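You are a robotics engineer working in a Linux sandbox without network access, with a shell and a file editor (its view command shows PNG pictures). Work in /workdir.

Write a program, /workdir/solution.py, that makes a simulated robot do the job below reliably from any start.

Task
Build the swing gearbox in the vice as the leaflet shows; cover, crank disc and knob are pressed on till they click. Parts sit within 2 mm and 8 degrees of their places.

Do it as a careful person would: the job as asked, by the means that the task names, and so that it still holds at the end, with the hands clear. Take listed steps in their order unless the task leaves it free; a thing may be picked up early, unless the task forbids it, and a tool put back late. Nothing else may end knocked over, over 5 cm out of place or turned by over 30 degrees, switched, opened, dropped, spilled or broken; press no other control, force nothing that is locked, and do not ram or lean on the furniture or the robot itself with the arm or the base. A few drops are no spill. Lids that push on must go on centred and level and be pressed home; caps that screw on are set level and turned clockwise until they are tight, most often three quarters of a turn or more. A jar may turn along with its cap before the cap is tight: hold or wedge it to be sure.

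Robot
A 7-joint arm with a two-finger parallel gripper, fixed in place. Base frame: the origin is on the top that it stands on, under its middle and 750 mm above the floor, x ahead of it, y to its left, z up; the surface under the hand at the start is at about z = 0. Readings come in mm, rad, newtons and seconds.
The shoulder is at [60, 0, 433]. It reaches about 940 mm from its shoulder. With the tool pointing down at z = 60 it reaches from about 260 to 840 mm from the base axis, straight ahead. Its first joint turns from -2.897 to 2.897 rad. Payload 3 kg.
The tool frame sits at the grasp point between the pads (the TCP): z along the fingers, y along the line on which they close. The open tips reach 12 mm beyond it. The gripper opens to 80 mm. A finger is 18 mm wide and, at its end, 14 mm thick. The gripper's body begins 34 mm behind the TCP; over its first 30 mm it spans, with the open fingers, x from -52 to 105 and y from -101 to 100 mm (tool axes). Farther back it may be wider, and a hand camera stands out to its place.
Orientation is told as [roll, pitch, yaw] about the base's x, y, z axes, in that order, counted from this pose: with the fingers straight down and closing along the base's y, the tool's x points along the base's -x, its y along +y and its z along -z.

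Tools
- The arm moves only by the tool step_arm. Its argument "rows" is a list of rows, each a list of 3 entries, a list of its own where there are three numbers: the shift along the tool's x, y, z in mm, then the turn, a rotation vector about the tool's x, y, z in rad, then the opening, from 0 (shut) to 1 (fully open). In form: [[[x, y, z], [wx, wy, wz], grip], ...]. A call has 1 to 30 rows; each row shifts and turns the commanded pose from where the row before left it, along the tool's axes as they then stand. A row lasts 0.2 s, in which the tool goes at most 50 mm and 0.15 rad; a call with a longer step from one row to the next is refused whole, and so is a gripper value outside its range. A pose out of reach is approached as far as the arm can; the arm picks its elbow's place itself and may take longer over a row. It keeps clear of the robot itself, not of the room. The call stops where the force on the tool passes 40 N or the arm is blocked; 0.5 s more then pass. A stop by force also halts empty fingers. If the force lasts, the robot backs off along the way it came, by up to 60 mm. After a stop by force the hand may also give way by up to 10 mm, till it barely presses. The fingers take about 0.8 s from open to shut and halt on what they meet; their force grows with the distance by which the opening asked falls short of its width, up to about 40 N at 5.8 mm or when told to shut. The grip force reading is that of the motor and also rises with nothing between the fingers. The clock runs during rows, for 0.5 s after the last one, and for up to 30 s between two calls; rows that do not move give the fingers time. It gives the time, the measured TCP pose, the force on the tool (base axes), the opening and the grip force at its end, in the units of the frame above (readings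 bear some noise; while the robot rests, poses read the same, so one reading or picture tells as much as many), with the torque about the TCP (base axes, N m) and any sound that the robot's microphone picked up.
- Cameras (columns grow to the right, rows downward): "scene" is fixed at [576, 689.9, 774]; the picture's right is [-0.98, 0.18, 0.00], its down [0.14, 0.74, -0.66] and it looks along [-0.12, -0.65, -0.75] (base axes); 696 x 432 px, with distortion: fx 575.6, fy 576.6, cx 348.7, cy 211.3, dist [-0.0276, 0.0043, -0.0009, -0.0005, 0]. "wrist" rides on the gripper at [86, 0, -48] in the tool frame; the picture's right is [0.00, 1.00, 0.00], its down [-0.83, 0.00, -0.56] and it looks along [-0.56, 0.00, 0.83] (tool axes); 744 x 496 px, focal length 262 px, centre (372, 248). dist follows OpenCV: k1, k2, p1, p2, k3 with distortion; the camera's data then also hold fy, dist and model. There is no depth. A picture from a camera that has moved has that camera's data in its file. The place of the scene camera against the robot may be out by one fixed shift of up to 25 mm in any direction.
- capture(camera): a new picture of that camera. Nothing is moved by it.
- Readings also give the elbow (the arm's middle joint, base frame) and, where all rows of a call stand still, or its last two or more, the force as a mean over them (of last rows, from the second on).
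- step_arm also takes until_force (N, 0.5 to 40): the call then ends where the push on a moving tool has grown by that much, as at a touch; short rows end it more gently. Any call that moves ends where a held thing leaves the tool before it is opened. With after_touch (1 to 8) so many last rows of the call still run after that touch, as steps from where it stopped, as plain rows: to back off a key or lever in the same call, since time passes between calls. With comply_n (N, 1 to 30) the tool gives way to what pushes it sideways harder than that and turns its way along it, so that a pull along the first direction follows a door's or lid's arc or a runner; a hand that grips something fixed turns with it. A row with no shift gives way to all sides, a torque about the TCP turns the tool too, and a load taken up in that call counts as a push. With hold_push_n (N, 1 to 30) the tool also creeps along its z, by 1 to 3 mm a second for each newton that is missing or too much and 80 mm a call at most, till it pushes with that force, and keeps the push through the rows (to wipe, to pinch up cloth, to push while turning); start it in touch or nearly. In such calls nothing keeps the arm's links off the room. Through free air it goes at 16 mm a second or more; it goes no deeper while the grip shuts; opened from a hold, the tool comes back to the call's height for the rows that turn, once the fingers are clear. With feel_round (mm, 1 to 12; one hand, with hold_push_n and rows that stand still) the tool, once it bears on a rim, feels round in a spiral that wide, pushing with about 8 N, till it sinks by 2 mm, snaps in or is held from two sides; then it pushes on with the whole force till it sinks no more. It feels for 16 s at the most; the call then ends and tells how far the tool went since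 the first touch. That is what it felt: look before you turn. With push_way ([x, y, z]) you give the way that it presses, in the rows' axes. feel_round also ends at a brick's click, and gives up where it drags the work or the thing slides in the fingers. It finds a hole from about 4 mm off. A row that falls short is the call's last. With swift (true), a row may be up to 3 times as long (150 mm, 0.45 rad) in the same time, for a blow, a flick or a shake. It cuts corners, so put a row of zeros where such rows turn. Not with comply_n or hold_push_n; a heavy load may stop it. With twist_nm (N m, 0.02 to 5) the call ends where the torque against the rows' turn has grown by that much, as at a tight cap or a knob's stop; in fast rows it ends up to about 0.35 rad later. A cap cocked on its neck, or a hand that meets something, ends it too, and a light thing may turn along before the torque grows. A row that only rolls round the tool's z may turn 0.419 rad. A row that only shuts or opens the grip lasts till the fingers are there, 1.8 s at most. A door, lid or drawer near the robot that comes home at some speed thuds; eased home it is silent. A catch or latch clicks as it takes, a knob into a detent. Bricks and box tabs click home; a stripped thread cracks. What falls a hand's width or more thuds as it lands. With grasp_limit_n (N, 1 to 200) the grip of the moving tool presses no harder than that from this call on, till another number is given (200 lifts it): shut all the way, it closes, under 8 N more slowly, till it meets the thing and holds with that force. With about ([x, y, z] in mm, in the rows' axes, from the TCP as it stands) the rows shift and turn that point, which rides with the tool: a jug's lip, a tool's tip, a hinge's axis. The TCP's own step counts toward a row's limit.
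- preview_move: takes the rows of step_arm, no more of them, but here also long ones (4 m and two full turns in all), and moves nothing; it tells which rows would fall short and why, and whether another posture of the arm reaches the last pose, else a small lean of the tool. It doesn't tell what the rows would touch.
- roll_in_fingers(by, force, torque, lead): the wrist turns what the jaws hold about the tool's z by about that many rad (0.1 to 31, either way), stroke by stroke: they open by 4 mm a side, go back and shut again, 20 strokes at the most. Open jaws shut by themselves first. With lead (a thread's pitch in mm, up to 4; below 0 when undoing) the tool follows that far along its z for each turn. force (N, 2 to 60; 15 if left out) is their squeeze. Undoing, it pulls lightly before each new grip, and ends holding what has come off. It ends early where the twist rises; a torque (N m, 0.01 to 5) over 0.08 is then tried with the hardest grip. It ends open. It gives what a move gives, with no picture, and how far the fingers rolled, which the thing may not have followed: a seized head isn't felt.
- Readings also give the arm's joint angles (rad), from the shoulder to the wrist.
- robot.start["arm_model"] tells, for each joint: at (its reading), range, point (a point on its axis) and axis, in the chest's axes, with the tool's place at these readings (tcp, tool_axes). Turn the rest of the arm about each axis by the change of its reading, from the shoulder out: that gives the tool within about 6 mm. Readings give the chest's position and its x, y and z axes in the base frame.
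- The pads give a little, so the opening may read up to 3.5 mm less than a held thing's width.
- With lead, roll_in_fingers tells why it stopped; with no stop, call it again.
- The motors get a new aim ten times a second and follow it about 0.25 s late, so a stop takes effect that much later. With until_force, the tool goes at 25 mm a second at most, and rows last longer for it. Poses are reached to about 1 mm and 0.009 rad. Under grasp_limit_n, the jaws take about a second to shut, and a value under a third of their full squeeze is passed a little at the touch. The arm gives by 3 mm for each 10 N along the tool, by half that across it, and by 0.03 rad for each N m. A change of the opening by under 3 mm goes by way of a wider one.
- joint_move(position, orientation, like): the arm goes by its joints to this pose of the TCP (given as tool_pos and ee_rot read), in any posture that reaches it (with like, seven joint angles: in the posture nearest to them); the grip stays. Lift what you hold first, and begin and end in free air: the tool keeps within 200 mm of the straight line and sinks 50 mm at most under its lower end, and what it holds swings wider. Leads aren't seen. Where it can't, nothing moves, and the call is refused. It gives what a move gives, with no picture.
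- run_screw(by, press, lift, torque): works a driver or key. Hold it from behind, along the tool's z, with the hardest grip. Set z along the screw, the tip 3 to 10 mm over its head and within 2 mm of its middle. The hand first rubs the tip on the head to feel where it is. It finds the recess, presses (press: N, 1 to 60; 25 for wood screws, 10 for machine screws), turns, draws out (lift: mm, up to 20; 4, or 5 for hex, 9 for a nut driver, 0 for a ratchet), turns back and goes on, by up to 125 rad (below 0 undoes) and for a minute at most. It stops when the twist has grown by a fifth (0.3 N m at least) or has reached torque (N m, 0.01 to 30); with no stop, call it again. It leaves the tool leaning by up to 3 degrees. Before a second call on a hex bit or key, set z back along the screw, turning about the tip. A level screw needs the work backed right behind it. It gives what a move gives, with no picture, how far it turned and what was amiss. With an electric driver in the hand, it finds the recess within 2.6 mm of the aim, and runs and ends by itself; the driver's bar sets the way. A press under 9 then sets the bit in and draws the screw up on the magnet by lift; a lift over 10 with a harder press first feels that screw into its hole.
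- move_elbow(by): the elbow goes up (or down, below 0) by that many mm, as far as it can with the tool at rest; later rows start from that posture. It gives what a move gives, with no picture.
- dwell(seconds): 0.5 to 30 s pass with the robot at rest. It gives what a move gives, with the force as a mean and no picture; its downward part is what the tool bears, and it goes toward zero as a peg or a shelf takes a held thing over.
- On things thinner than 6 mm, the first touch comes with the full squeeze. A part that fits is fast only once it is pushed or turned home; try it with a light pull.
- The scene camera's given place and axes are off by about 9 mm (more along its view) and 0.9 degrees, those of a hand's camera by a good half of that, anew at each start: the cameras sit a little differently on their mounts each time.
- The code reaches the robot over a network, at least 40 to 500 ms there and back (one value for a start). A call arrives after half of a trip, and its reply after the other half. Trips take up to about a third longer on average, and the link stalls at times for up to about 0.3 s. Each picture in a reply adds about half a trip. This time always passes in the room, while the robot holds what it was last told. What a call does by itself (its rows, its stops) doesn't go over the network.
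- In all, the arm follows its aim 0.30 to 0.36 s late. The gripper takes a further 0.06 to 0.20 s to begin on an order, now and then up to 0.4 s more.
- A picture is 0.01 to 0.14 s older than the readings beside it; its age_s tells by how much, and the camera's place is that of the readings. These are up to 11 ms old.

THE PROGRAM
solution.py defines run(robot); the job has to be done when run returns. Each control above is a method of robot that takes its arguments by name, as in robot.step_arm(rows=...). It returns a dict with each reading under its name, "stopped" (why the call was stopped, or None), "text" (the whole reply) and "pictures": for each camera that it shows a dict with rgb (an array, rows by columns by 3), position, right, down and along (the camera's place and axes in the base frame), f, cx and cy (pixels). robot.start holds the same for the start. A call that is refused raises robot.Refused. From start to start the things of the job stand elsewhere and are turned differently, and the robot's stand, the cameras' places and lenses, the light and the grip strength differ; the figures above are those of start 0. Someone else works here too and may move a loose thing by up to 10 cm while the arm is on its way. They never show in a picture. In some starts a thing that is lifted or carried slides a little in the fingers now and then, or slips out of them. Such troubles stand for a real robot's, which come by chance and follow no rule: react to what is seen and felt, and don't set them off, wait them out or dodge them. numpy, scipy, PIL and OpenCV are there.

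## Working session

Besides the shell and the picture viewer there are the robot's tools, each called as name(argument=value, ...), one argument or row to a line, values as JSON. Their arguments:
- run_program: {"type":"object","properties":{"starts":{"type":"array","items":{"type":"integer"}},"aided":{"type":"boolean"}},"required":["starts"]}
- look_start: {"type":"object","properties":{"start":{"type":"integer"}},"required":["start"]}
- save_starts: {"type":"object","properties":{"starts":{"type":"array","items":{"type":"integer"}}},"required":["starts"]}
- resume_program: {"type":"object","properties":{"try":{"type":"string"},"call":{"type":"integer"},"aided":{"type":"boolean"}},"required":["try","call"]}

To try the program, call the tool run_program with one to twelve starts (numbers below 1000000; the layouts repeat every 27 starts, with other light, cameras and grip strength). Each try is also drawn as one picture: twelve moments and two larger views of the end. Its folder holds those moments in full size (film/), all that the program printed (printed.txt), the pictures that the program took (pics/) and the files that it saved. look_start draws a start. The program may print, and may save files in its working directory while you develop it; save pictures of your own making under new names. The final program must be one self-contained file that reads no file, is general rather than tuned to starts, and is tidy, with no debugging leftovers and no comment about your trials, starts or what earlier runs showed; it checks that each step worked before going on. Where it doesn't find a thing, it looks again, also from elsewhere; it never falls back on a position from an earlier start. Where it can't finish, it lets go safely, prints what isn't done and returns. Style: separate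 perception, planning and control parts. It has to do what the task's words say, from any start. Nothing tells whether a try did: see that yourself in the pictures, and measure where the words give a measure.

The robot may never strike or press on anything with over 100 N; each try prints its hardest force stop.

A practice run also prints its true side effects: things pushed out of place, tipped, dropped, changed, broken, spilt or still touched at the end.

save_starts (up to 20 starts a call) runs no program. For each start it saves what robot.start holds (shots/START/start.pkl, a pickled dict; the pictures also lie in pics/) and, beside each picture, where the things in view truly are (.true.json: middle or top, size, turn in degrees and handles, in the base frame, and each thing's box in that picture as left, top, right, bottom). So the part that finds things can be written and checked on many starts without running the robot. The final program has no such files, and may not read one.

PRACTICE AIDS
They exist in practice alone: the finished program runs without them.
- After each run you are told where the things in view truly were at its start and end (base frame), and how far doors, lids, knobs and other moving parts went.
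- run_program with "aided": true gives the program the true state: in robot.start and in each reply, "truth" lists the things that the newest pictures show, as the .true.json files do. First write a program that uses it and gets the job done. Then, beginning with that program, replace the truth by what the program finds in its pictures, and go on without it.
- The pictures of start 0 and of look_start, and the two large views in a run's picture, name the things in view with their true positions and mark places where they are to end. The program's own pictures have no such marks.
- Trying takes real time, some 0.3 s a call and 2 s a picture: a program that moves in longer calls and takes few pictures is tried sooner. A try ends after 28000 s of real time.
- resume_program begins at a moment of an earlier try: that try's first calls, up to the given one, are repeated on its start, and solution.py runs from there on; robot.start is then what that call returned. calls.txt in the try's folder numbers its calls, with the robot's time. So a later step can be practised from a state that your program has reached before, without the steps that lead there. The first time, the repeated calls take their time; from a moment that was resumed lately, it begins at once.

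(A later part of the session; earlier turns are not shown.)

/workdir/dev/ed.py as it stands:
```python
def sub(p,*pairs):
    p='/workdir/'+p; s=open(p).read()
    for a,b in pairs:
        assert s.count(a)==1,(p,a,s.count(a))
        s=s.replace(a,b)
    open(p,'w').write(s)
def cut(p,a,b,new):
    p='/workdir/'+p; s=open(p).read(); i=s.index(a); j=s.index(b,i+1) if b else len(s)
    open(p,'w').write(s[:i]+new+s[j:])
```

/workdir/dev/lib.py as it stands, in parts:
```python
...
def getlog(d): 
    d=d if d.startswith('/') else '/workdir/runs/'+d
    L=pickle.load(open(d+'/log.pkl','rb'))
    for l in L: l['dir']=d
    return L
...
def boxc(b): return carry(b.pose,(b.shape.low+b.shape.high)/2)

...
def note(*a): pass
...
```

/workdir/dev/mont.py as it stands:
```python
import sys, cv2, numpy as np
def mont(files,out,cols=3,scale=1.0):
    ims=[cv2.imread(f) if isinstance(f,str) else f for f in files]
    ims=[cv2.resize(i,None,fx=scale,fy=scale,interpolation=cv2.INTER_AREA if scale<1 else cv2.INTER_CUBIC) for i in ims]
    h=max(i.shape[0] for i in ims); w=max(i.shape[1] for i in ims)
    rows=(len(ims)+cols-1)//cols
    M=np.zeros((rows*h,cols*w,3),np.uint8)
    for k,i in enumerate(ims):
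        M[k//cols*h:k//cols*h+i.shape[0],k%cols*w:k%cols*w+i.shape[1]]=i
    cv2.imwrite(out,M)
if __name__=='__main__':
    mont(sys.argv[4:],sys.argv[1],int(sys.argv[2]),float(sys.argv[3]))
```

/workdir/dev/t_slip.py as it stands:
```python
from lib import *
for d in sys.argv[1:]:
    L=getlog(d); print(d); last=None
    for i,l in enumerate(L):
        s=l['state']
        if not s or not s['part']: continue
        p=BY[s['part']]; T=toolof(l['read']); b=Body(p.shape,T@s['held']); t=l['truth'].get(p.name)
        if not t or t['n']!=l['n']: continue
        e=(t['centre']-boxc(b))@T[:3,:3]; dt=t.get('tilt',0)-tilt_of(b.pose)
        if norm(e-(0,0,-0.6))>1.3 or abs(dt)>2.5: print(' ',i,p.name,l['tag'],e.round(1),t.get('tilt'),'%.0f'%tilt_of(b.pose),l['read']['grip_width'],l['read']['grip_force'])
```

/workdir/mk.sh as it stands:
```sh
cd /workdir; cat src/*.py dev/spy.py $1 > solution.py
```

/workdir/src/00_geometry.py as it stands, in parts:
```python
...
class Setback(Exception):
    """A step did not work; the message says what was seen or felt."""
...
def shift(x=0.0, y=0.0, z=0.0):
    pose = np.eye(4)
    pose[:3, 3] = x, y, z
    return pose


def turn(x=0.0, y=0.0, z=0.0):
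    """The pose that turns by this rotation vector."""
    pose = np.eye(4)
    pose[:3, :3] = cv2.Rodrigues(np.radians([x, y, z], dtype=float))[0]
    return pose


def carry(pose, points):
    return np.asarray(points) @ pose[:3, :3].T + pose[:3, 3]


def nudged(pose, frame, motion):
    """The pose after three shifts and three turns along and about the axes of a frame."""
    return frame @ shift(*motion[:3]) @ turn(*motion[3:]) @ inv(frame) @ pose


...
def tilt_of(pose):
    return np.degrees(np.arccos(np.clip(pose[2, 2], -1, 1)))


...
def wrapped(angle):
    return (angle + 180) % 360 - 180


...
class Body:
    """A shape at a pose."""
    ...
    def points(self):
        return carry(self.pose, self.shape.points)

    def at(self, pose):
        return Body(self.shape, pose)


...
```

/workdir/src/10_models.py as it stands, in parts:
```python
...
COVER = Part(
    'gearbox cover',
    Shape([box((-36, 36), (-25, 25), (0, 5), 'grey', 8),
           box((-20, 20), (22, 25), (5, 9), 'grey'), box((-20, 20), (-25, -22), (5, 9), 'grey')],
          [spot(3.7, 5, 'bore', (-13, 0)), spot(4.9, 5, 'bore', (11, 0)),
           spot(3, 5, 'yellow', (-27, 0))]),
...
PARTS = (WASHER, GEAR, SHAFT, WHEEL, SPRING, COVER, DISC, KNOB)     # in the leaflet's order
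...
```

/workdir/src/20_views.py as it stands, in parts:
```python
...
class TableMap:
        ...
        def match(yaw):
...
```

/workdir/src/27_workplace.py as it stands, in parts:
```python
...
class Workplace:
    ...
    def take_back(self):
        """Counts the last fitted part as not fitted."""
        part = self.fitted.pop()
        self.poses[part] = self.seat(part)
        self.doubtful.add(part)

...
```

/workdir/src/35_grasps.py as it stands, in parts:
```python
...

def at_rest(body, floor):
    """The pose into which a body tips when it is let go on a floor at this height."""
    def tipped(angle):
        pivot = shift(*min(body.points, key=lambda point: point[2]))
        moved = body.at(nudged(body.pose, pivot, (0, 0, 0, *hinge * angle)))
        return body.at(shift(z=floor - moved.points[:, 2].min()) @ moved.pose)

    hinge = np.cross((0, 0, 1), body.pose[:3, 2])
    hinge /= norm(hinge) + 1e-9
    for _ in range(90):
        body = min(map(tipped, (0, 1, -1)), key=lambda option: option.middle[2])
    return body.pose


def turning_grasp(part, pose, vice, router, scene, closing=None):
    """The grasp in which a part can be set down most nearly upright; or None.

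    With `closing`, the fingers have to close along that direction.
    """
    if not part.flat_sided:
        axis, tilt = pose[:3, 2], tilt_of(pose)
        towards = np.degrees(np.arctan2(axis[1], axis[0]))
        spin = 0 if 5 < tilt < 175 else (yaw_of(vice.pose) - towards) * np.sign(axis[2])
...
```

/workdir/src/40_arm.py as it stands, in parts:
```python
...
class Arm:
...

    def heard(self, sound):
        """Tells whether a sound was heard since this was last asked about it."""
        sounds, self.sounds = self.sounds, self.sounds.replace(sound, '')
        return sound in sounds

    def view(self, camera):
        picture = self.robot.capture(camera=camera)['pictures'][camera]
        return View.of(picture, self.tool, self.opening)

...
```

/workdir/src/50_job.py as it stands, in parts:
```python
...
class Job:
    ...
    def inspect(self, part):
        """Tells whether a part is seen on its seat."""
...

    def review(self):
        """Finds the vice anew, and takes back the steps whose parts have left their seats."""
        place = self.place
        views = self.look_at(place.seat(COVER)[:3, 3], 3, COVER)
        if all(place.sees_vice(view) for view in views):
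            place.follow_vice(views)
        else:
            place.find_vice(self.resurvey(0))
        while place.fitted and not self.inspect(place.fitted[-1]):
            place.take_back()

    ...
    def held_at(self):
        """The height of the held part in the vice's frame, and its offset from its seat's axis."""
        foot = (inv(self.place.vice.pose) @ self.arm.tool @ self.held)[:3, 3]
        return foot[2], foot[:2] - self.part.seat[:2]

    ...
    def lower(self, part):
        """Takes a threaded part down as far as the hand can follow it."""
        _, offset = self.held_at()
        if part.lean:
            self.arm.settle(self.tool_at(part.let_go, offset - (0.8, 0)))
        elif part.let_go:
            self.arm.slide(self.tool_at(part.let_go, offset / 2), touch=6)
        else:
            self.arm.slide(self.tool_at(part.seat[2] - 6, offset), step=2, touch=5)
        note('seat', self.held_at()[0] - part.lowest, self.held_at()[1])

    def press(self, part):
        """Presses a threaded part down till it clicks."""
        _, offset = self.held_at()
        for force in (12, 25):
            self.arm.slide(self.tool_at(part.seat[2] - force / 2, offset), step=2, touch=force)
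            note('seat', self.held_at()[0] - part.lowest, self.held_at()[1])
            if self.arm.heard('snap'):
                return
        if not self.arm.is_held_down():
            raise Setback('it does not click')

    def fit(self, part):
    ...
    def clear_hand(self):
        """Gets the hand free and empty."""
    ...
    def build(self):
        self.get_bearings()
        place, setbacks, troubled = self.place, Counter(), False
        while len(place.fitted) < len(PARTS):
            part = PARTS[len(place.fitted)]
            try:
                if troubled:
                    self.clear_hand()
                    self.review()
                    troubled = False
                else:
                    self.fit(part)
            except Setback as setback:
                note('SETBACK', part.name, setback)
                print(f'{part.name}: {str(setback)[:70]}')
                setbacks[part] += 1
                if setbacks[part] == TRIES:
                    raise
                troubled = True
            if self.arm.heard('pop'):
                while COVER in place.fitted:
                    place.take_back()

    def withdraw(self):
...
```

```bash
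cd /workdir/dev; cat > /tmp/p.py <<'E'
from ed import *
J='src/50_job.py'
sub(J,("    def review(self):","    def review(self, part):"),
('''Finds the vice anew, and takes back the steps whose parts have left their seats.''','''Finds the vice anew, and checks the step before this part, unless the part hides it.'''),
('''        while place.fitted and not self.inspect(place.fitted[-1]):
''','''        hidden = part in place.poses and norm((place.poses[part] - place.vice.pose)[:2, 3]) < 40
        if place.fitted and not hidden and not self.inspect(place.fitted[-1]):
'''),
("self.arm.heard('snap')","'snap' in self.arm.sounds"),
('''            try:
                if troubled:
                    self.clear_hand()
                    self.review()
                    troubled = False
                else:
                    self.fit(part)
''','''            self.arm.sounds = ''
            try:
                if troubled:
                    self.clear_hand()
                    self.review(part)
                    troubled = False
                else:
                    self.fit(part)
                if 'pop' in self.arm.sounds:
                    raise Setback('something was heard to pop off')
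'''),
('''                setbacks[part] += 1
''','''                while 'pop' in self.arm.sounds and COVER in place.fitted:
                    place.take_back()
                setbacks[part] += 1
'''),
('''            if self.arm.heard('pop'):
                while COVER in place.fitted:
                    place.take_back()
''',''),
('''        note('seat', self.held_at()[0] - part.lowest, self.held_at()[1])

    def press''','''        note('seat', self.held_at()[0] - part.lowest, self.held_at()[1])
        if self.held_at()[0] > part.lowest + 5:
            raise Setback('it does not go down')

    def press'''))
cut('src/40_arm.py',"    def heard(","    def view(","")
E
/workdir/py /tmp/p.py; cd ..; sh mk.sh; python -c "import solution"
```

```text
(no output)
```

run_program(
  starts=[1,2,5,9,3,6],
  aided=true,
)

```text
start 1: the program ran to its end; ended at 426 s after 311 calls; force stops 0; side effects: none; picture: runs/029_start1/film.png
truly, at the start (base frame, mm): thrust washer middle [385.0, 160.0, 20.0], turned 0.0 degrees; crank gear middle [579.0, 79.0, 21.0], turned 89.0 degrees; clutch shaft middle [385.0, 220.0, 42.0], turned 0.0 degrees; worm wheel middle [325.0, 235.0, 20.0], turned 0.0 degrees; clutch spring middle [385.0, 275.0, 20.0], turned 0.0 degrees; gearbox cover middle [645.0, 255.0, 21.0], turned 0.0 degrees; crank disc middle [708.0, 265.0, 19.0], turned -140.0 degrees; pull knob middle [700.0, 160.0, 19.0], turned 167.0 degrees; gearbox housing middle [508.0, 215.0, 35.0], turned 0.0 degrees; gearbox tray middle [500.0, 215.0, 11.0], turned 0.0 degrees; gearbox leaflet middle [598.0, 478.0, 133.0], turned 1.0 degrees
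truly, at the end (base frame, mm): clutch shaft middle [487.0, 215.0, 60.0], turned -50.0 degrees; gearbox cover middle [500.0, 215.0, 67.0], turned 0.0 degrees; crank disc middle [511.0, 215.0, 76.0], turned -2.0 degrees; pull knob middle [487.0, 215.0, 90.0], turned 157.0 degrees; gearbox housing middle [508.0, 215.0, 35.0], turned 0.0 degrees; gearbox tray middle [500.0, 215.0, 11.0], turned 0.0 degrees
The gearbox is built.

start 2: the program ran to its end; ended at 469 s after 320 calls; force stops 0; side effects: none; picture: runs/029_start2/film.png
truly, at the start (base frame, mm): thrust washer middle [583.0, 286.0, 20.0], turned -135.0 degrees; crank gear middle [658.0, 382.0, 27.0], turned 56.0 degrees; clutch shaft middle [626.0, 244.0, 42.0], turned -135.0 degrees; worm wheel middle [679.0, 276.0, 20.0], turned -135.0 degrees; clutch spring middle [665.0, 205.0, 20.0], turned -135.0 degrees; gearbox cover middle [467.0, 35.0, 21.0], turned -135.0 degrees; crank disc middle [332.0, 17.0, 8.0], turned 170.0 degrees; pull knob middle [562.0, 109.0, 19.0], turned -127.0 degrees; gearbox housing middle [535.0, 160.0, 35.0], turned -135.0 degrees; gearbox tray middle [541.0, 166.0, 11.0], turned -135.0 degrees
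truly, at the end (base frame, mm): clutch shaft middle [550.0, 175.0, 60.0], turned -135.0 degrees; gearbox cover middle [541.0, 166.0, 67.0], turned -135.0 degrees; crank disc middle [534.0, 158.0, 76.0], turned -133.0 degrees; pull knob middle [550.0, 175.0, 90.0], turned -29.0 degrees; gearbox housing middle [535.0, 160.0, 35.0], turned -135.0 degrees; gearbox tray middle [541.0, 166.0, 11.0], turned -135.0 degrees
The gearbox is built.

start 5: the program ran to its end; ended at 504 s after 299 calls; force stops 0; side effects: none; picture: runs/029_start5/film.png
truly, at the start (base frame, mm): thrust washer middle [583.0, 286.0, 20.0], turned -135.0 degrees; crank gear middle [445.0, 238.0, 21.0], turned -170.0 degrees; clutch shaft middle [626.0, 244.0, 42.0], turned -135.0 degrees; worm wheel middle [679.0, 276.0, 20.0], turned -135.0 degrees; clutch spring middle [665.0, 205.0, 20.0], turned -135.0 degrees; gearbox cover middle [467.0, 35.0, 21.0], turned -135.0 degrees; crank disc middle [667.0, 100.0, 6.0], turned 50.0 degrees; pull knob middle [533.0, 332.0, 11.0], turned -47.0 degrees; gearbox housing middle [535.0, 160.0, 35.0], turned -135.0 degrees; gearbox leaflet middle [723.0, -85.0, 133.0], turned -134.0 degrees; gearbox tray middle [541.0, 166.0, 11.0], turned -135.0 degrees; blue work shorts middle [272.0, -209.0, 29.0], its own corners (two of the hem, then the upper outer ends) [[216.0, -217.0, 2.0], [291.0, -278.0, 1.0], [291.0, -285.0, 35.0], [211.0, -271.0, 1.0]], the middle of its top edge [343.0, -264.0, 55.0], 24% lying open
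truly, at the end (base frame, mm): clutch shaft middle [550.0, 176.0, 60.0], turned -135.0 degrees; gearbox cover middle [541.0, 166.0, 67.0], turned -135.0 degrees; crank disc middle [533.0, 159.0, 76.0], turned -136.0 degrees; pull knob middle [550.0, 176.0, 90.0], turned -58.0 degrees; gearbox housing middle [535.0, 160.0, 35.0], turned -135.0 degrees; gearbox tray middle [541.0, 166.0, 11.0], turned -135.0 degrees
The gearbox is built.

start 9: the program ran to its end; ended at 525 s after 325 calls; force stops 0; side effects: none; picture: runs/029_start9/film.png
truly, at the start (base frame, mm): thrust washer middle [583.0, 286.0, 20.0], turned -135.0 degrees; crank gear middle [739.0, 262.0, 33.0], turned 162.0 degrees; clutch shaft middle [626.0, 244.0, 42.0], turned -135.0 degrees; worm wheel middle [679.0, 276.0, 20.0], turned -135.0 degrees; clutch spring middle [665.0, 205.0, 20.0], turned -135.0 degrees; gearbox cover middle [467.0, 35.0, 21.0], turned -135.0 degrees; crank disc middle [648.0, 117.0, 13.0], turned -162.0 degrees; pull knob middle [519.0, 317.0, 11.0], turned 176.0 degrees; gearbox housing middle [535.0, 160.0, 35.0], turned -135.0 degrees; gearbox leaflet middle [681.0, -84.0, 133.0], turned -130.0 degrees; gearbox tray middle [541.0, 166.0, 11.0], turned -135.0 degrees; blue work shorts middle [272.0, -209.0, 29.0], its own corners (two of the hem, then the upper outer ends) [[216.0, -217.0, 2.0], [291.0, -278.0, 1.0], [291.0, -285.0, 35.0], [211.0, -271.0, 1.0]], the middle of its top edge [343.0, -264.0, 55.0], 24% lying open
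truly, at the end (base frame, mm): clutch shaft middle [548.0, 174.0, 60.0], turned -135.0 degrees; gearbox cover middle [539.0, 165.0, 67.0], turned -134.0 degrees; crank disc middle [531.0, 157.0, 76.0], turned -135.0 degrees; pull knob middle [548.0, 174.0, 90.0], turned 158.0 degrees; gearbox housing middle [534.0, 159.0, 35.0], turned -135.0 degrees; gearbox tray middle [541.0, 166.0, 11.0], turned -135.0 degrees
The gearbox is built.

start 3: the program ran to its end; ended at 442 s after 319 calls; force stops 0; side effects: none; picture: runs/029_start3/film.png
truly, at the start (base frame, mm): thrust washer middle [548.0, 251.0, 20.0], turned -135.0 degrees; crank gear middle [733.0, 182.0, 21.0], turned -93.0 degrees; clutch shaft middle [590.0, 209.0, 42.0], turned -135.0 degrees; worm wheel middle [643.0, 240.0, 20.0], turned -135.0 degrees; clutch spring middle [629.0, 170.0, 20.0], turned -135.0 degrees; gearbox cover middle [431.0, 0.0, 21.0], turned -135.0 degrees; crank disc middle [423.0, 211.0, 8.0], turned 119.0 degrees; pull knob middle [627.0, 97.0, 11.0], turned 161.0 degrees; gearbox housing middle [500.0, 125.0, 35.0], turned -135.0 degrees; gearbox tray middle [506.0, 131.0, 11.0], turned -135.0 degrees
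truly, at the end (base frame, mm): clutch shaft middle [514.0, 139.0, 60.0], turned -135.0 degrees; gearbox cover middle [505.0, 130.0, 67.0], turned -135.0 degrees; crank disc middle [497.0, 122.0, 76.0], turned -134.0 degrees; pull knob middle [514.0, 139.0, 90.0], turned -178.0 degrees; gearbox housing middle [499.0, 125.0, 35.0], turned -135.0 degrees; gearbox tray middle [506.0, 131.0, 11.0], turned -135.0 degrees
crank disc: it is no longer where it was
The gearbox is built.

start 6: the program ran to its end; ended at 471 s after 346 calls; force stops 0; side effects: none; picture: runs/029_start6/film.png
truly, at the start (base frame, mm): thrust washer middle [335.0, 210.0, 20.0], turned 0.0 degrees; crank gear middle [283.0, 346.0, 31.0], turned -36.0 degrees; clutch shaft middle [335.0, 270.0, 42.0], turned 0.0 degrees; worm wheel middle [275.0, 285.0, 20.0], turned 0.0 degrees; clutch spring middle [335.0, 325.0, 20.0], turned 0.0 degrees; gearbox cover middle [595.0, 305.0, 21.0], turned 0.0 degrees; crank disc middle [720.0, 193.0, 8.0], turned -112.0 degrees; pull knob middle [536.0, 414.0, 11.0], turned -45.0 degrees; gearbox housing middle [458.0, 265.0, 35.0], turned 0.0 degrees; gearbox tray middle [450.0, 265.0, 11.0], turned 0.0 degrees; gearbox leaflet middle [385.0, 565.0, 133.0], turned -5.0 degrees
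truly, at the end (base frame, mm): clutch shaft middle [437.0, 265.0, 60.0], turned 18.0 degrees; gearbox cover middle [450.0, 265.0, 67.0], turned 0.0 degrees; crank disc middle [462.0, 265.0, 76.0], turned -1.0 degrees; pull knob middle [437.0, 265.0, 90.0], turned -64.0 degrees; gearbox housing middle [458.0, 265.0, 35.0], turned 0.0 degrees; gearbox tray middle [450.0, 265.0, 11.0], turned 0.0 degrees
gearbox cover: stopped in row 3: the held thing left the tool; the commanded pose is 
The gearbox is built.
```

```bash
cd /workdir; cat > dev/t_sum.py <<'E'
from lib import *
import re
runs=sorted(os.path.basename(d) for a in sys.argv[1:] for d in glob.glob('/workdir/runs/'+a+'*'))
for d in runs:
    T=open(f'/workdir/runs/{d}/notes.txt').read(); L=getlog(d)
    num=lambda k,i=0:[float(l.split()[len(k.split())+1+i]) for l in T.splitlines() if l.startswith('# '+k+' ')] or [np.nan]
    worst={}
    for l in L:
        s=l['state']; h=l['truth'].get('gearbox housing')
        if not s or not h or h['n']!=l['n']: continue
        V=shift(*h['centre'][:2])@turn(z=h['yaw'])@shift(-8.25)
        for p in PARTS:
            t=l['truth'].get(p.name)
            if t and t['n']==l['n'] and (p.name in s['fitted'] or l['tag'].startswith('inspect') and l['part']==p.name):
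                e=carry(inv(V),t['centre'])-boxc(Body(p.shape,shift(*p.seat))); worst[p.name]=(norm(e[:2]),e[2],min(t.get('tilt',0),180-t.get('tilt',0)),p.keyed*abs(wrapped(t['yaw']-h['yaw'])))
    W=np.array(list(worst.values()) or [[0]*4])
    F=max(norm(np.array(m.split(),float)) for m in re.findall(r'F \[(.*?)\]',T))
    print(d,'n',len(worst),'xy %.1f z %.1f..%.1f tilt %.0f yaw %.0f'%(W[:,0].max(),W[:,1].min(),W[:,1].max(),W[:,2].max(),W[:,3].max()),'| thr',len(num('thread'))-9,'insp %.1f'%min(num('inspect')),'pre %.1f %.1f'%(min(num('pregrasp')),max(num('pregrasp',1))),'blue %.2f'%min(num('blue')),'snaps',T.count('heard: snap'),'F %.0f'%F,'ARM',min([int(x) for x in re.findall(r'ARM(-?\d+)',T)] or [99]),*set(re.findall(r'heard: (?!snap)(.*)',T)))
    for l in T.splitlines():
        if re.match('# (SAG|SETBACK|Trace|REFUSED)',l): print('     ',l[:150])
E
./py t_sum.py 029; ./py t_slip.py 029_start{1,2,3,5,6,9}; grep -B6 -A12 "SETBACK" runs/029_start6/notes.txt | cut -c1-160;  grep -B3 "SETBACK" runs/029_start3/notes.txt | cut -c1-160
```

```text
029_start1 n 8 xy 0.2 z 0.0..1.2 tilt 0 yaw 2 | thr 0 insp -1.9 pre 0.4 1.3 blue 0.89 snaps 3 F 3 ARM 99
      # SAG [[0.0, 0.0], [0.5, 2.7], [0.1, 3.8], [-1.0, 5.3]]
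029_start2 n 8 xy 1.0 z 0.0..1.2 tilt 0 yaw 2 | thr 0 insp -1.4 pre 0.6 0.6 blue 0.84 snaps 3 F 3 ARM 99
029_start3 n 8 xy 1.1 z 0.0..1.2 tilt 0 yaw 1 | thr 0 insp -0.8 pre -6.8 2.3 blue 0.84 snaps 3 F 2 ARM 99
      # SETBACK crank disc it is no longer where it was
029_start5 n 8 xy 1.0 z 0.0..1.2 tilt 0 yaw 1 | thr 0 insp -0.8 pre 1.5 0.6 blue 0.86 snaps 3 F 11 ARM 99
029_start6 n 8 xy 1.2 z 0.0..1.2 tilt 0 yaw 1 | thr 0 insp -0.5 pre 0.9 1.1 blue 0.88 snaps 3 F 10 ARM 99
      # SETBACK gearbox cover stopped in row 3: the held thing left the tool; the commanded pose is now the measured one
029_start9 n 8 xy 1.1 z 0.0..1.2 tilt 0 yaw 1 | thr 0 insp -0.4 pre 0.8 1.2 blue 0.87 snaps 3 F 2 ARM 99
029_start1
  10 thrust washer bring/lift/look [ 0.2 -0.2  0.8] 0 0 14.3 22.1
  11 thrust washer bring/look [-0.5  0.2  0.8] 4 4 14.3 21.9
  34 worm wheel bring/lift/look [-0.   0.2  1. ] 0 0 27.5 21.1
  35 worm wheel bring/look [ 0.  -0.1  0.8] 0 0 27.5 21.9
  43 clutch spring thread/look [ 0.2 -0.3 -2.6] 0 0 10.5 22.1
  51 gearbox cover thread/look [-0.3  0.   0.9] 0 0 49.7 22.0
  68 crank disc thread/look [ 0.  -0.1  0.7] 0 0 21.0 21.8
  76 pull knob fetch/lift/look [ 0.9 -0.5  0.3] 180 179 11.4 22.2
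  77 pull knob fetch/set_down/look [ 0.2 -0.   0.8] 87 88 11.3 21.6
  79 pull knob fetch/grip/look [ 2.9  0.3 -2.1] 93 80 15.9 21.5
  80 pull knob fetch/lift/look [ 2.6 -0.5 -2.4] 93 80 15.9 21.7
  81 pull knob fetch/set_down/look [ 2.9  0.  -1.2] 12 0 15.9 21.8
029_start2
  12 thrust washer thread/look [-1.1  0.3  0.2] 4 4 14.1 39.1
  79 pull knob fetch/grip/look [ 1.8  0.3 -2.3] 92 80 15.4 39.3
  80 pull knob fetch/lift/look [ 1.7  0.4 -2.8] 92 80 15.4 39.0
  81 pull knob fetch/set_down/look [ 1.4  0.1 -2.6] 12 0 15.3 39.5
029_start3
  9 thrust washer fetch/grip/look [-1.5  0.1 -0.6] 1 0 13.9 25.6
  10 thrust washer bring/lift/look [-1.3 -0.5 -0.1] 1 0 13.8 24.5
029_start5
  33 worm wheel fetch/grip/look [0.1 0.5 0.7] 0 0 27.9 25.2
  34 worm wheel bring/lift/look [-0.2  0.2  0.7] 0 0 27.9 24.9
  36 worm wheel thread/look [-0.7 -0.5  0.5] 0 0 27.4 25.1
  41 clutch spring bring/lift/look [ 0.5 -0.3  0.7] 0 0 10.8 16.4
  48 gearbox cover bring/lift/look [ 0.2 -0.   1. ] 0 0 49.7 24.4
  49 gearbox cover bring/look [ 0.5 -0.3  1.1] 0 0 49.3 24.5
  50 gearbox cover thread/look [-0.2  0.2  1.2] 0 0 49.3 24.7
  51 gearbox cover thread/look [ 0.6 -0.3  0.9] 0 0 49.3 25.3
  62 crank disc fetch/grip/look [-0.3  0.2  1. ] 90 90 21.0 25.0
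  63 crank disc fetch/lift/look [0.9 0.6 0.6] 90 90 21.0 25.1
  64 crank disc fetch/set_down/look [-0.9 -1.   2.8] 4 4 20.7 24.8
  71 crank disc bring/look [-1.3  0.3  0. ] 0 0 20.6 25.5
  72 crank disc thread/look [-0.4 -0.2  0.6] 0 0 20.6 25.1
029_start6
  10 thrust washer bring/lift/look [-0.9 -0.2  0.3] 0 0 14.1 29.1
  11 thrust washer bring/look [-1.3 -0.4  0.4] 4 4 14.1 28.8
  12 thrust washer thread/look [-0.6  0.1  0.9] 4 4 14.1 29.3
  28 crank gear bring/look [ 0.3 -0.   0.7] 0 0 7.0 29.2
  40 worm wheel fetch/grip/look [-0.  -0.3  0.9] 0 0 27.6 29.3
  41 worm wheel bring/lift/look [-0.  -0.3  1. ] 0 0 27.6 29.1
  43 worm wheel thread/look [-0.5  0.1  0.9] 0 0 27.6 28.8
  49 clutch spring bring/look [0.6 0.7 0.6] 0 0 10.3 18.4
  50 clutch spring thread/look [ 0.8 -0.1  1.1] 0 0 10.3 18.9
  65 gearbox cover bring/lift/look [ 0.3 -0.3  1.3] 0 0 49.4 29.0
  67 gearbox cover thread/look [ 0.4 -0.3  1.3] 0 0 49.4 29.1
  91 crank disc fetch/grip/look [ 0.5 -0.6  0.7] 0 0 20.7 29.4
  93 crank disc bring/look [ 0.9 -0.2  0.8] 0 0 20.7 29.2
  94 crank disc thread/look [-0.2 -0.4  0.8] 0 0 20.7 29.2
  102 pull knob bring/lift/look [-0.7 -0.1  0.5] 0 0 15.8 29.0
029_start9
  41 worm wheel bring/lift/look [-0.7  0.3  0.7] 0 0 27.4 42.9
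  43 worm wheel thread/look [-0.6  0.2  0.6] 0 0 27.4 42.6
  48 clutch spring bring/lift/look [-1.4 -0.  -0.3] 0 0 9.9 24.1
  67 crank disc fetch/set_down/look [0.4 0.6 1.3] 3 2 20.6 42.5
189 256s fetch/grip/slide [144.5  41.2  32.5] y-0 F [ 1. -0. -1.] w 62.0 q3 0.0 
190 257s fetch/grip/settle/jump [145.4  40.4  29.6] y-0 F [ 1. -0.  0.] w 62.0 q3 0.0 
191 258s fetch/grip/settle/jump [145.3  40.4  29.5] y-0 F [ 0. -0. -0.] w 62.0 q3 0.0 
192 260s fetch/grip/set_opening [145.3  40.4  29.4] y-0 F [-0. -0.  0.] w 49.5 q3 0.0 
193 fetch/grip/look x054.png
194 262s bring/lift/slide [145.8  39.7  65.1] y-0 F [-0. -1. -0.] w 0.1 q3 0.0 stopped in row 3: the held thing left the tool; the commanded pose is now the mea
# SETBACK gearbox cover stopped in row 3: the held thing left the tool; the commanded pose is now the measured one
195 264s clear_hand/slide_clear/slide [145.1  39.3 100.4] y-0 F [-0.  0.  0.] w 0.1 q3 0.0 
196 266s review/look_at/set_opening [145.3  39.4 100.5] y-0 F [ 0.  0. -0.] w 79.7 q3 0.0 
197 267s review/look_at/go/swing_to/jump [70.3 95.1 99.7] y-0 F [-0. -0. -0.] w 79.7 q3 0.0 
198 review/look_at/look x055.png
199 269s review/look_at/go/swing_to/jump [45.   0.2 99.3] y-0 F [ 1. -0.  0.] w 79.7 q3 0.0 
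200 review/look_at/look x056.png
201 270s review/look_at/go/swing_to/jump [ 69.7 -94.6  99.4] y-0 F [ 0. -0. -1.] w 79.7 q3 0.0 
202 review/look_at/look x057.png
# blue 0.93 233
# blue 0.98 404
# blue 0.97 326
# vice 0.85 [-0.04  0.26  0.  ] 0.26
210 292s fetch/approach/go/swing_to/jump [ -71.2 -220.3   52.2] y169 F [-0. -1.  1.] w 33.6 q3 0.0 
211 fetch/approach/look x064.png
# pregrasp -6.80 2.27
# SETBACK crank disc it is no longer where it was
```

```bash
cd /workdir; cat > /tmp/p.py <<'E'
from ed import *
cut('src/35_grasps.py',"def at_rest(","def turning_grasp(",'''def at_rest(body, floor):
    """The pose of a body once it has tipped onto its nearest end or side, on a floor this high."""
    tilt, hinge = tilt_of(body.pose), np.cross((0, 0, 1), body.pose[:3, 2])
    hinge *= (90 * round(tilt / 90) - tilt) / (norm(hinge) + 1e-9)
    pivot = shift(*min(body.points, key=lambda point: point[2]))
    tipped = body.at(nudged(body.pose, pivot, (0, 0, 0, *hinge)))
    return shift(z=floor - tipped.points[:, 2].min()) @ tipped.pose


''')
sub('dev/t_slip.py',("norm(e-(0,0,-0.6))>1.3","norm(e)>1.7"),("for d in sys.argv[1:]:","for d in sorted(os.path.basename(d) for a in sys.argv[1:] for d in glob.glob('/workdir/runs/'+a+'*')):"),("print(d); ",""),("print(' ',i","print(d,i"))
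E
./py /tmp/p.py; sh mk.sh; python -c "import solution"
```

```text
(no output)
```

run_program(
  starts=[7,8,10,11,12,13,15,16,17,18],
  aided=true,
)

```text
start 7: the program ran to its end; ended at 384 s after 270 calls; force stops 0; side effects: none; picture: runs/030_start7/film.png
truly, at the start (base frame, mm): thrust washer middle [385.0, 160.0, 20.0], turned 0.0 degrees; crank gear middle [251.0, 107.0, 21.0], turned 140.0 degrees; clutch shaft middle [385.0, 220.0, 42.0], turned 0.0 degrees; worm wheel middle [325.0, 235.0, 20.0], turned 0.0 degrees; clutch spring middle [385.0, 275.0, 20.0], turned 0.0 degrees; gearbox cover middle [645.0, 255.0, 21.0], turned 0.0 degrees; crank disc middle [772.0, 181.0, 8.0], turned -84.0 degrees; pull knob middle [493.0, 374.0, 11.0], turned 54.0 degrees; gearbox housing middle [508.0, 215.0, 35.0], turned 0.0 degrees; gearbox tray middle [500.0, 215.0, 11.0], turned 0.0 degrees
truly, at the end (base frame, mm): clutch shaft middle [487.0, 215.0, 60.0], turned -49.0 degrees; gearbox cover middle [500.0, 215.0, 67.0], turned 0.0 degrees; crank disc middle [511.0, 215.0, 76.0], turned 0.0 degrees; pull knob middle [487.0, 215.0, 90.0], turned 14.0 degrees; gearbox housing middle [508.0, 215.0, 35.0], turned 0.0 degrees; gearbox tray middle [500.0, 215.0, 11.0], turned 0.0 degrees
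The gearbox is built.

start 8: the program ran to its end; ended at 487 s after 345 calls; force stops 0; side effects: none; picture: runs/030_start8/film.png
truly, at the start (base frame, mm): thrust washer middle [565.0, -210.0, 20.0], turned -180.0 degrees; crank gear middle [516.0, -393.0, 21.0], turned 81.0 degrees; clutch shaft middle [565.0, -270.0, 42.0], turned -180.0 degrees; worm wheel middle [625.0, -285.0, 20.0], turned -180.0 degrees; clutch spring middle [565.0, -325.0, 20.0], turned 180.0 degrees; gearbox cover middle [305.0, -305.0, 21.0], turned 180.0 degrees; crank disc middle [387.0, -182.0, 18.0], turned -96.0 degrees; pull knob middle [354.0, -252.0, 19.0], turned 100.0 degrees; gearbox housing middle [442.0, -265.0, 35.0], turned 180.0 degrees; gearbox tray middle [450.0, -265.0, 11.0], turned 180.0 degrees; gearbox leaflet middle [418.0, -549.0, 133.0], turned -174.0 degrees
truly, at the end (base frame, mm): clutch shaft middle [462.0, -264.0, 60.0], turned 170.0 degrees; gearbox cover middle [449.0, -265.0, 67.0], turned -180.0 degrees; crank disc middle [438.0, -265.0, 76.0], turned -178.0 degrees; pull knob middle [462.0, -264.0, 90.0], turned -133.0 degrees; gearbox housing middle [441.0, -265.0, 35.0], turned 180.0 degrees; gearbox tray middle [450.0, -265.0, 11.0], turned -180.0 degrees
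The gearbox is built.

start 10: the program ran to its end; ended at 522 s after 325 calls; force stops 0; side effects: none; picture: runs/030_start10/film.png
truly, at the start (base frame, mm): thrust washer middle [335.0, 210.0, 20.0], turned 0.0 degrees; crank gear middle [362.0, 150.0, 27.0], turned -123.0 degrees; clutch shaft middle [335.0, 270.0, 42.0], turned 0.0 degrees; worm wheel middle [275.0, 285.0, 20.0], turned 0.0 degrees; clutch spring middle [335.0, 325.0, 20.0], turned 0.0 degrees; gearbox cover middle [595.0, 305.0, 21.0], turned 0.0 degrees; crank disc middle [537.0, 387.0, 8.0], turned 0.0 degrees; pull knob middle [681.0, 285.0, 11.0], turned -90.0 degrees; gearbox housing middle [458.0, 265.0, 35.0], turned 0.0 degrees; gearbox tray middle [450.0, 265.0, 11.0], turned 0.0 degrees; gearbox leaflet middle [522.0, 538.0, 133.0], turned -5.0 degrees
truly, at the end (base frame, mm): clutch shaft middle [437.0, 265.0, 60.0], turned -11.0 degrees; gearbox cover middle [450.0, 265.0, 67.0], turned 0.0 degrees; crank disc middle [461.0, 265.0, 76.0], turned -1.0 degrees; pull knob middle [437.0, 265.0, 90.0], turned -15.0 degrees; gearbox housing middle [458.0, 265.0, 35.0], turned 0.0 degrees; gearbox tray middle [450.0, 265.0, 11.0], turned 0.0 degrees
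The gearbox is built.

start 11: the program ran to its end; ended at 419 s after 306 calls; force stops 0; side effects: none; picture: runs/030_start11/film.png
truly, at the start (base frame, mm): thrust washer middle [583.0, 286.0, 20.0], turned -135.0 degrees; crank gear middle [651.0, 53.0, 21.0], turned -125.0 degrees; clutch shaft middle [626.0, 244.0, 42.0], turned -135.0 degrees; worm wheel middle [679.0, 276.0, 20.0], turned -135.0 degrees; clutch spring middle [665.0, 205.0, 20.0], turned -135.0 degrees; gearbox cover middle [467.0, 35.0, 21.0], turned -135.0 degrees; crank disc middle [430.0, 239.0, 6.0], turned 141.0 degrees; pull knob middle [369.0, 32.0, 24.0], turned 151.0 degrees; gearbox housing middle [535.0, 160.0, 35.0], turned -135.0 degrees; gearbox tray middle [541.0, 166.0, 11.0], turned -135.0 degrees
truly, at the end (base frame, mm): clutch shaft middle [549.0, 174.0, 60.0], turned -135.0 degrees; gearbox cover middle [540.0, 165.0, 67.0], turned -135.0 degrees; crank disc middle [532.0, 158.0, 76.0], turned -135.0 degrees; pull knob middle [549.0, 174.0, 90.0], turned -125.0 degrees; gearbox housing middle [534.0, 159.0, 35.0], turned -135.0 degrees; gearbox tray middle [541.0, 166.0, 11.0], turned -135.0 degrees
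The gearbox is built.

start 12: the program ran to its end; ended at 80 s after 56 calls; force stops 0; side effects: none; picture: runs/030_start12/film.png
truly, at the start (base frame, mm): thrust washer middle [335.0, 210.0, 20.0], turned 0.0 degrees; crank gear middle [468.0, 112.0, 21.0], turned 116.0 degrees; clutch shaft middle [335.0, 270.0, 42.0], turned 0.0 degrees; worm wheel middle [275.0, 285.0, 20.0], turned 0.0 degrees; clutch spring middle [335.0, 325.0, 20.0], turned 0.0 degrees; gearbox cover middle [595.0, 305.0, 21.0], turned 0.0 degrees; crank disc middle [570.0, 114.0, 8.0], turned 82.0 degrees; pull knob middle [485.0, 379.0, 11.0], turned 142.0 degrees; gearbox housing middle [458.0, 265.0, 35.0], turned 0.0 degrees; gearbox leaflet middle [508.0, 537.0, 133.0], turned 2.0 degrees; gearbox tray middle [450.0, 265.0, 11.0], turned 0.0 degrees
truly, at the end (base frame, mm): thrust washer middle [461.0, 265.0, 34.0], turned 42.0 degrees; crank gear middle [468.0, 112.0, 21.0], turned 116.0 degrees; clutch shaft middle [335.0, 270.0, 42.0], turned 0.0 degrees; worm wheel middle [275.0, 285.0, 20.0], turned 0.0 degrees; clutch spring middle [335.0, 325.0, 20.0], turned 0.0 degrees; gearbox cover middle [595.0, 305.0, 21.0], turned 0.0 degrees; crank disc middle [570.0, 114.0, 8.0], turned 82.0 degrees; pull knob middle [485.0, 379.0, 11.0], turned 142.0 degrees; gearbox housing middle [458.0, 265.0, 35.0], turned 0.0 degrees; gearbox tray middle [450.0, 265.0, 11.0], turned 0.0 degrees
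thrust washer: the held thing left the tool; the commanded pose is now the measured o
thrust washer: the camera cannot be brought near enough
thrust washer: the camera cannot be brought near enough
thrust washer: the camera cannot be brought near enough
Giving up: the camera cannot be brought near enough.
Not fitted: thrust washer, crank gear, clutch shaft, worm wheel, clutch spring, gearbox cover, crank disc, pull knob.

start 13: the program ran to its end; ended at 386 s after 271 calls; force stops 0; side effects: none; picture: runs/030_start13/film.png
truly, at the start (base frame, mm): thrust washer middle [335.0, 210.0, 20.0], turned 0.0 degrees; crank gear middle [378.0, 198.0, 29.0], turned 1.0 degrees; clutch shaft middle [335.0, 270.0, 42.0], turned 0.0 degrees; worm wheel middle [275.0, 285.0, 20.0], turned 0.0 degrees; clutch spring middle [335.0, 325.0, 20.0], turned 0.0 degrees; gearbox cover middle [595.0, 305.0, 21.0], turned 0.0 degrees; crank disc middle [517.0, 352.0, 19.0], turned 144.0 degrees; pull knob middle [465.0, 189.0, 19.0], turned 32.0 degrees; gearbox housing middle [458.0, 265.0, 35.0], turned 0.0 degrees; gearbox tray middle [450.0, 265.0, 11.0], turned 0.0 degrees; gearbox leaflet middle [509.0, 555.0, 133.0], turned 2.0 degrees
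truly, at the end (base frame, mm): clutch shaft middle [437.0, 265.0, 60.0], turned -10.0 degrees; gearbox cover middle [450.0, 265.0, 67.0], turned 0.0 degrees; crank disc middle [461.0, 265.0, 76.0], turned 0.0 degrees; pull knob middle [437.0, 265.0, 90.0], turned 42.0 degrees; gearbox housing middle [458.0, 265.0, 35.0], turned 0.0 degrees; gearbox tray middle [450.0, 265.0, 11.0], turned 0.0 degrees
The gearbox is built.

start 15: the program ran to its end; ended at 410 s after 289 calls; force stops 0; side effects: none; picture: runs/030_start15/film.png
truly, at the start (base frame, mm): thrust washer middle [513.0, 216.0, 20.0], turned -135.0 degrees; crank gear middle [556.0, 66.0, 31.0], turned -103.0 degrees; clutch shaft middle [555.0, 173.0, 42.0], turned -135.0 degrees; worm wheel middle [608.0, 205.0, 20.0], turned -135.0 degrees; clutch spring middle [594.0, 134.0, 20.0], turned -135.0 degrees; gearbox cover middle [396.0, -35.0, 21.0], turned -135.0 degrees; crank disc middle [652.0, 174.0, 16.0], turned -112.0 degrees; pull knob middle [349.0, 31.0, 19.0], turned 136.0 degrees; gearbox housing middle [465.0, 90.0, 35.0], turned -135.0 degrees; gearbox tray middle [470.0, 95.0, 11.0], turned -135.0 degrees
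truly, at the end (base frame, mm): clutch shaft middle [478.0, 104.0, 60.0], turned -145.0 degrees; gearbox cover middle [469.0, 95.0, 67.0], turned -135.0 degrees; crank disc middle [461.0, 87.0, 76.0], turned -132.0 degrees; pull knob middle [349.0, 31.0, 19.0], turned 136.0 degrees; gearbox housing middle [464.0, 89.0, 35.0], turned -135.0 degrees; gearbox tray middle [470.0, 95.0, 11.0], turned -135.0 degrees
crank disc: it is not seen in its place
crank disc: the camera cannot be brought near enough
crank disc: the camera cannot be brought near enough
crank disc: the camera cannot be brought near enough
Giving up: the camera cannot be brought near enough.
Not fitted: crank disc, pull knob.

start 16: the program ran to its end; ended at 497 s after 312 calls; force stops 0; side effects: none; picture: runs/030_start16/film.png
truly, at the start (base frame, mm): thrust washer middle [385.0, -88.0, 20.0], turned -45.0 degrees; crank gear middle [555.0, 6.0, 21.0], turned -19.0 degrees; clutch shaft middle [428.0, -46.0, 42.0], turned -45.0 degrees; worm wheel middle [396.0, 7.0, 20.0], turned -45.0 degrees; clutch spring middle [467.0, -7.0, 20.0], turned -45.0 degrees; gearbox cover middle [636.0, -205.0, 21.0], turned -45.0 degrees; crank disc middle [504.0, -254.0, 19.0], turned -57.0 degrees; pull knob middle [436.0, -158.0, 19.0], turned 10.0 degrees; gearbox housing middle [511.0, -136.0, 35.0], turned -45.0 degrees; gearbox tray middle [506.0, -131.0, 11.0], turned -45.0 degrees; gearbox leaflet middle [729.0, 63.0, 133.0], turned -42.0 degrees
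truly, at the end (base frame, mm): clutch shaft middle [497.0, -121.0, 60.0], turned -105.0 degrees; gearbox cover middle [506.0, -131.0, 67.0], turned -45.0 degrees; crank disc middle [513.0, -139.0, 76.0], turned -45.0 degrees; pull knob middle [497.0, -121.0, 90.0], turned 14.0 degrees; gearbox housing middle [511.0, -136.0, 35.0], turned -45.0 degrees; gearbox tray middle [506.0, -131.0, 11.0], turned -45.0 degrees
crank disc: it is no longer where it was
The gearbox is built.

start 17: the program ran to its end; ended at 229 s after 174 calls; force stops 0; side effects: none; picture: runs/030_start17/film.png
truly, at the start (base frame, mm): thrust washer middle [335.0, 210.0, 20.0], turned 0.0 degrees; crank gear middle [476.0, 340.0, 31.0], turned 133.0 degrees; clutch shaft middle [335.0, 270.0, 42.0], turned 0.0 degrees; worm wheel middle [275.0, 285.0, 20.0], turned 0.0 degrees; clutch spring middle [335.0, 325.0, 20.0], turned 0.0 degrees; gearbox cover middle [595.0, 305.0, 21.0], turned 0.0 degrees; crank disc middle [328.0, 396.0, 8.0], turned 148.0 degrees; pull knob middle [495.0, 152.0, 11.0], turned -33.0 degrees
truly, at the end (base frame, mm): crank gear middle [461.0, 265.0, 56.0], turned -60.0 degrees; clutch shaft middle [437.0, 265.0, 60.0], turned -10.0 degrees; worm wheel middle [275.0, 285.0, 20.0], turned -3.0 degrees; clutch spring middle [335.0, 325.0, 20.0], turned 0.0 degrees; gearbox cover middle [595.0, 305.0, 21.0], turned 0.0 degrees; crank disc middle [328.0, 396.0, 8.0], turned 148.0 degrees; pull knob middle [495.0, 152.0, 11.0], turned -33.0 degrees; gearbox housing middle [458.0, 265.0, 35.0], turned 0.0 degrees; gearbox tray middle [450.0, 265.0, 11.0], turned 0.0 degrees
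worm wheel: the held thing left the tool; the commanded pose is now the measured o
worm wheel: the camera cannot be brought near enough
worm wheel: the camera cannot be brought near enough
worm wheel: the camera cannot be brought near enough
Giving up: the camera cannot be brought near enough.
Not fitted: worm wheel, clutch spring, gearbox cover, crank disc, pull knob.

start 18: the program ran to its end; ended at 509 s after 385 calls; force stops 0; side effects: none; picture: runs/030_start18/film.png
truly, at the start (base frame, mm): thrust washer middle [335.0, 210.0, 20.0], turned 0.0 degrees; crank gear middle [430.0, 386.0, 26.0], turned -172.0 degrees; clutch shaft middle [335.0, 270.0, 42.0], turned 0.0 degrees; worm wheel middle [275.0, 285.0, 20.0], turned 0.0 degrees; clutch spring middle [335.0, 325.0, 20.0], turned 0.0 degrees; gearbox cover middle [595.0, 305.0, 21.0], turned 0.0 degrees; crank disc middle [665.0, 322.0, 21.0], turned -177.0 degrees; pull knob middle [388.0, 203.0, 19.0], turned -116.0 degrees; gearbox housing middle [458.0, 265.0, 35.0], turned 0.0 degrees; gearbox tray middle [450.0, 265.0, 11.0], turned 0.0 degrees; gearbox leaflet middle [508.0, 567.0, 133.0], turned -4.0 degrees
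truly, at the end (base frame, mm): clutch shaft middle [437.0, 265.0, 60.0], turned -12.0 degrees; gearbox cover middle [450.0, 265.0, 67.0], turned 0.0 degrees; crank disc middle [461.0, 265.0, 76.0], turned 0.0 degrees; pull knob middle [437.0, 265.0, 90.0], turned -116.0 degrees; gearbox housing middle [458.0, 265.0, 35.0], turned 0.0 degrees; gearbox tray middle [450.0, 265.0, 11.0], turned 0.0 degrees
pull knob: it does not click
The gearbox is built.
```

```bash
cd /workdir; ./py t_sum.py 030; ./py t_slip.py 030
```

```text
030_start10 n 8 xy 1.0 z 0.0..1.2 tilt 0 yaw 1 | thr 0 insp -0.9 pre 1.4 0.5 blue 0.87 snaps 3 F 9 ARM 99
030_start11 n 8 xy 0.9 z 0.0..1.2 tilt 0 yaw 0 | thr 2 insp -0.7 pre 1.0 0.3 blue 0.87 snaps 3 F 7 ARM 99
030_start12 n 0 xy 0.0 z 0.0..0.0 tilt 0 yaw 0 | thr -8 insp nan pre 2.3 0.2 blue 0.91 snaps 0 F 2 ARM 99
      # SETBACK thrust washer the held thing left the tool; the commanded pose is now the measured one
      # SETBACK thrust washer the camera cannot be brought near enough
      # SETBACK thrust washer the camera cannot be brought near enough
      # SETBACK thrust washer the camera cannot be brought near enough
030_start13 n 8 xy 0.2 z 0.0..1.2 tilt 0 yaw 0 | thr 0 insp -0.6 pre 0.8 0.5 blue 0.90 snaps 3 F 2 ARM 99
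030_start15 n 7 xy 1.1 z 0.0..1.2 tilt 0 yaw 3 | thr 4 insp -1.9 pre 0.6 0.6 blue 0.76 snaps 2 F 10 ARM 99
      # SAG [[-0.1, 0.0], [0.2, 2.3], [-1.7, 3.7], [-2.1, 6.0]]
      # SETBACK crank disc it is not seen in its place
      # SETBACK crank disc the camera cannot be brought near enough
      # SETBACK crank disc the camera cannot be brought near enough
      # SETBACK crank disc the camera cannot be brought near enough
030_start16 n 8 xy 1.2 z 0.0..1.2 tilt 0 yaw 0 | thr 0 insp -1.7 pre -6.9 2.2 blue 0.85 snaps 3 F 2 ARM 99
      # SETBACK crank disc it is no longer where it was
030_start17 n 3 xy 0.2 z 0.5..1.2 tilt 0 yaw 0 | thr -6 insp -0.7 pre 0.9 0.4 blue 0.91 snaps 0 F 2 ARM 99
      # SETBACK worm wheel the held thing left the tool; the commanded pose is now the measured one
      # SETBACK worm wheel the camera cannot be brought near enough
      # SETBACK worm wheel the camera cannot be brought near enough
      # SETBACK worm wheel the camera cannot be brought near enough
030_start18 n 8 xy 1.2 z 0.0..1.2 tilt 0 yaw 0 | thr 25 insp -2.5 pre 1.4 0.6 blue 0.65 snaps 3 F 9 ARM 99
      # SETBACK pull knob it does not click
030_start7 n 8 xy 0.8 z 0.0..1.2 tilt 0 yaw 0 | thr 0 insp -1.5 pre 0.6 0.8 blue 0.88 snaps 3 F 2 ARM 99
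030_start8 n 8 xy 1.0 z 0.0..1.2 tilt 0 yaw 2 | thr 4 insp -0.5 pre 1.2 1.5 blue 0.83 snaps 3 F 6 ARM 99
030_start12 12 thrust washer thread/look [-0.5  1.5 19.2] 0 4 0.0 22.8
030_start13 9 thrust washer fetch/grip/look [ 0.4  0.5 -1.3] 7 0 13.9 33.8
030_start13 10 thrust washer bring/lift/look [-0.2  0.  -1.7] 7 0 13.9 34.2
030_start15 12 thrust washer thread/look [0.4 0.1 1.7] 4 4 14.0 21.5
030_start16 9 thrust washer fetch/grip/look [-0.8 -0.4 -0.4] 5 0 14.0 27.2
030_start16 10 thrust washer bring/lift/look [-0.5 -0.5 -0.7] 5 0 14.0 28.6
030_start16 89 pull knob bring/look [-0.7 -0.4 -1.6] 0 0 15.8 27.8
030_start17 41 worm wheel bring/lift/look [ 0.2  0.2 35.7] 0 0 13.7 0.1
030_start18 9 thrust washer fetch/grip/look [-0.5 -0.5 -0.9] 3 0 14.5 31.9
030_start18 10 thrust washer bring/lift/look [-0.8 -0.1 -0.7] 3 0 14.4 31.9
030_start18 11 thrust washer bring/look [-0.8  0.4 -0.3] 7 4 14.4 31.9
030_start18 12 thrust washer thread/look [-0.7  0.1 -0.5] 7 4 14.4 31.8
030_start18 26 crank gear fetch/grip/look [ 1.  -0.3 -1.4] 0 0 6.8 31.8
030_start18 28 crank gear bring/look [ 1.7 -0.1 -0.8] 0 0 6.8 32.2
030_start18 75 pull knob fetch/grip/look [ 0.2 -0.3 -1.6] 4 0 15.9 32.3
030_start18 76 pull knob bring/lift/look [-0.  -0.  -1.2] 4 0 15.9 32.1
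030_start18 77 pull knob bring/look [ 0.4 -0.2 -0.9] 4 0 15.8 31.9
030_start18 78 pull knob thread/look [ 0.5 -0.6 -1.3] 4 0 15.8 31.4
030_start18 79 pull knob clear_hand/set_down/look [-0.1 -0.5 -1.5] 3 0 15.8 32.2
030_start18 93 pull knob fetch/grip/look [ 0.8 -0.  -1.7] 0 0 15.8 32.3
030_start18 95 pull knob bring/look [ 1.2 -0.9 -1.5] 0 0 15.8 32.1
030_start8 41 clutch spring bring/lift/look [ 1.2 -0.1  1.3] 1 0 10.0 17.8
030_start8 60 crank disc fetch/set_down/look [-0.7  0.  -0.4] 4 0 21.0 29.7
030_start8 79 pull knob fetch/grip/look [ 1.3  0.  -0.5] 93 90 15.3 30.0
030_start8 80 pull knob fetch/lift/look [ 1.1 -0.  -0.8] 93 90 15.3 29.9
```

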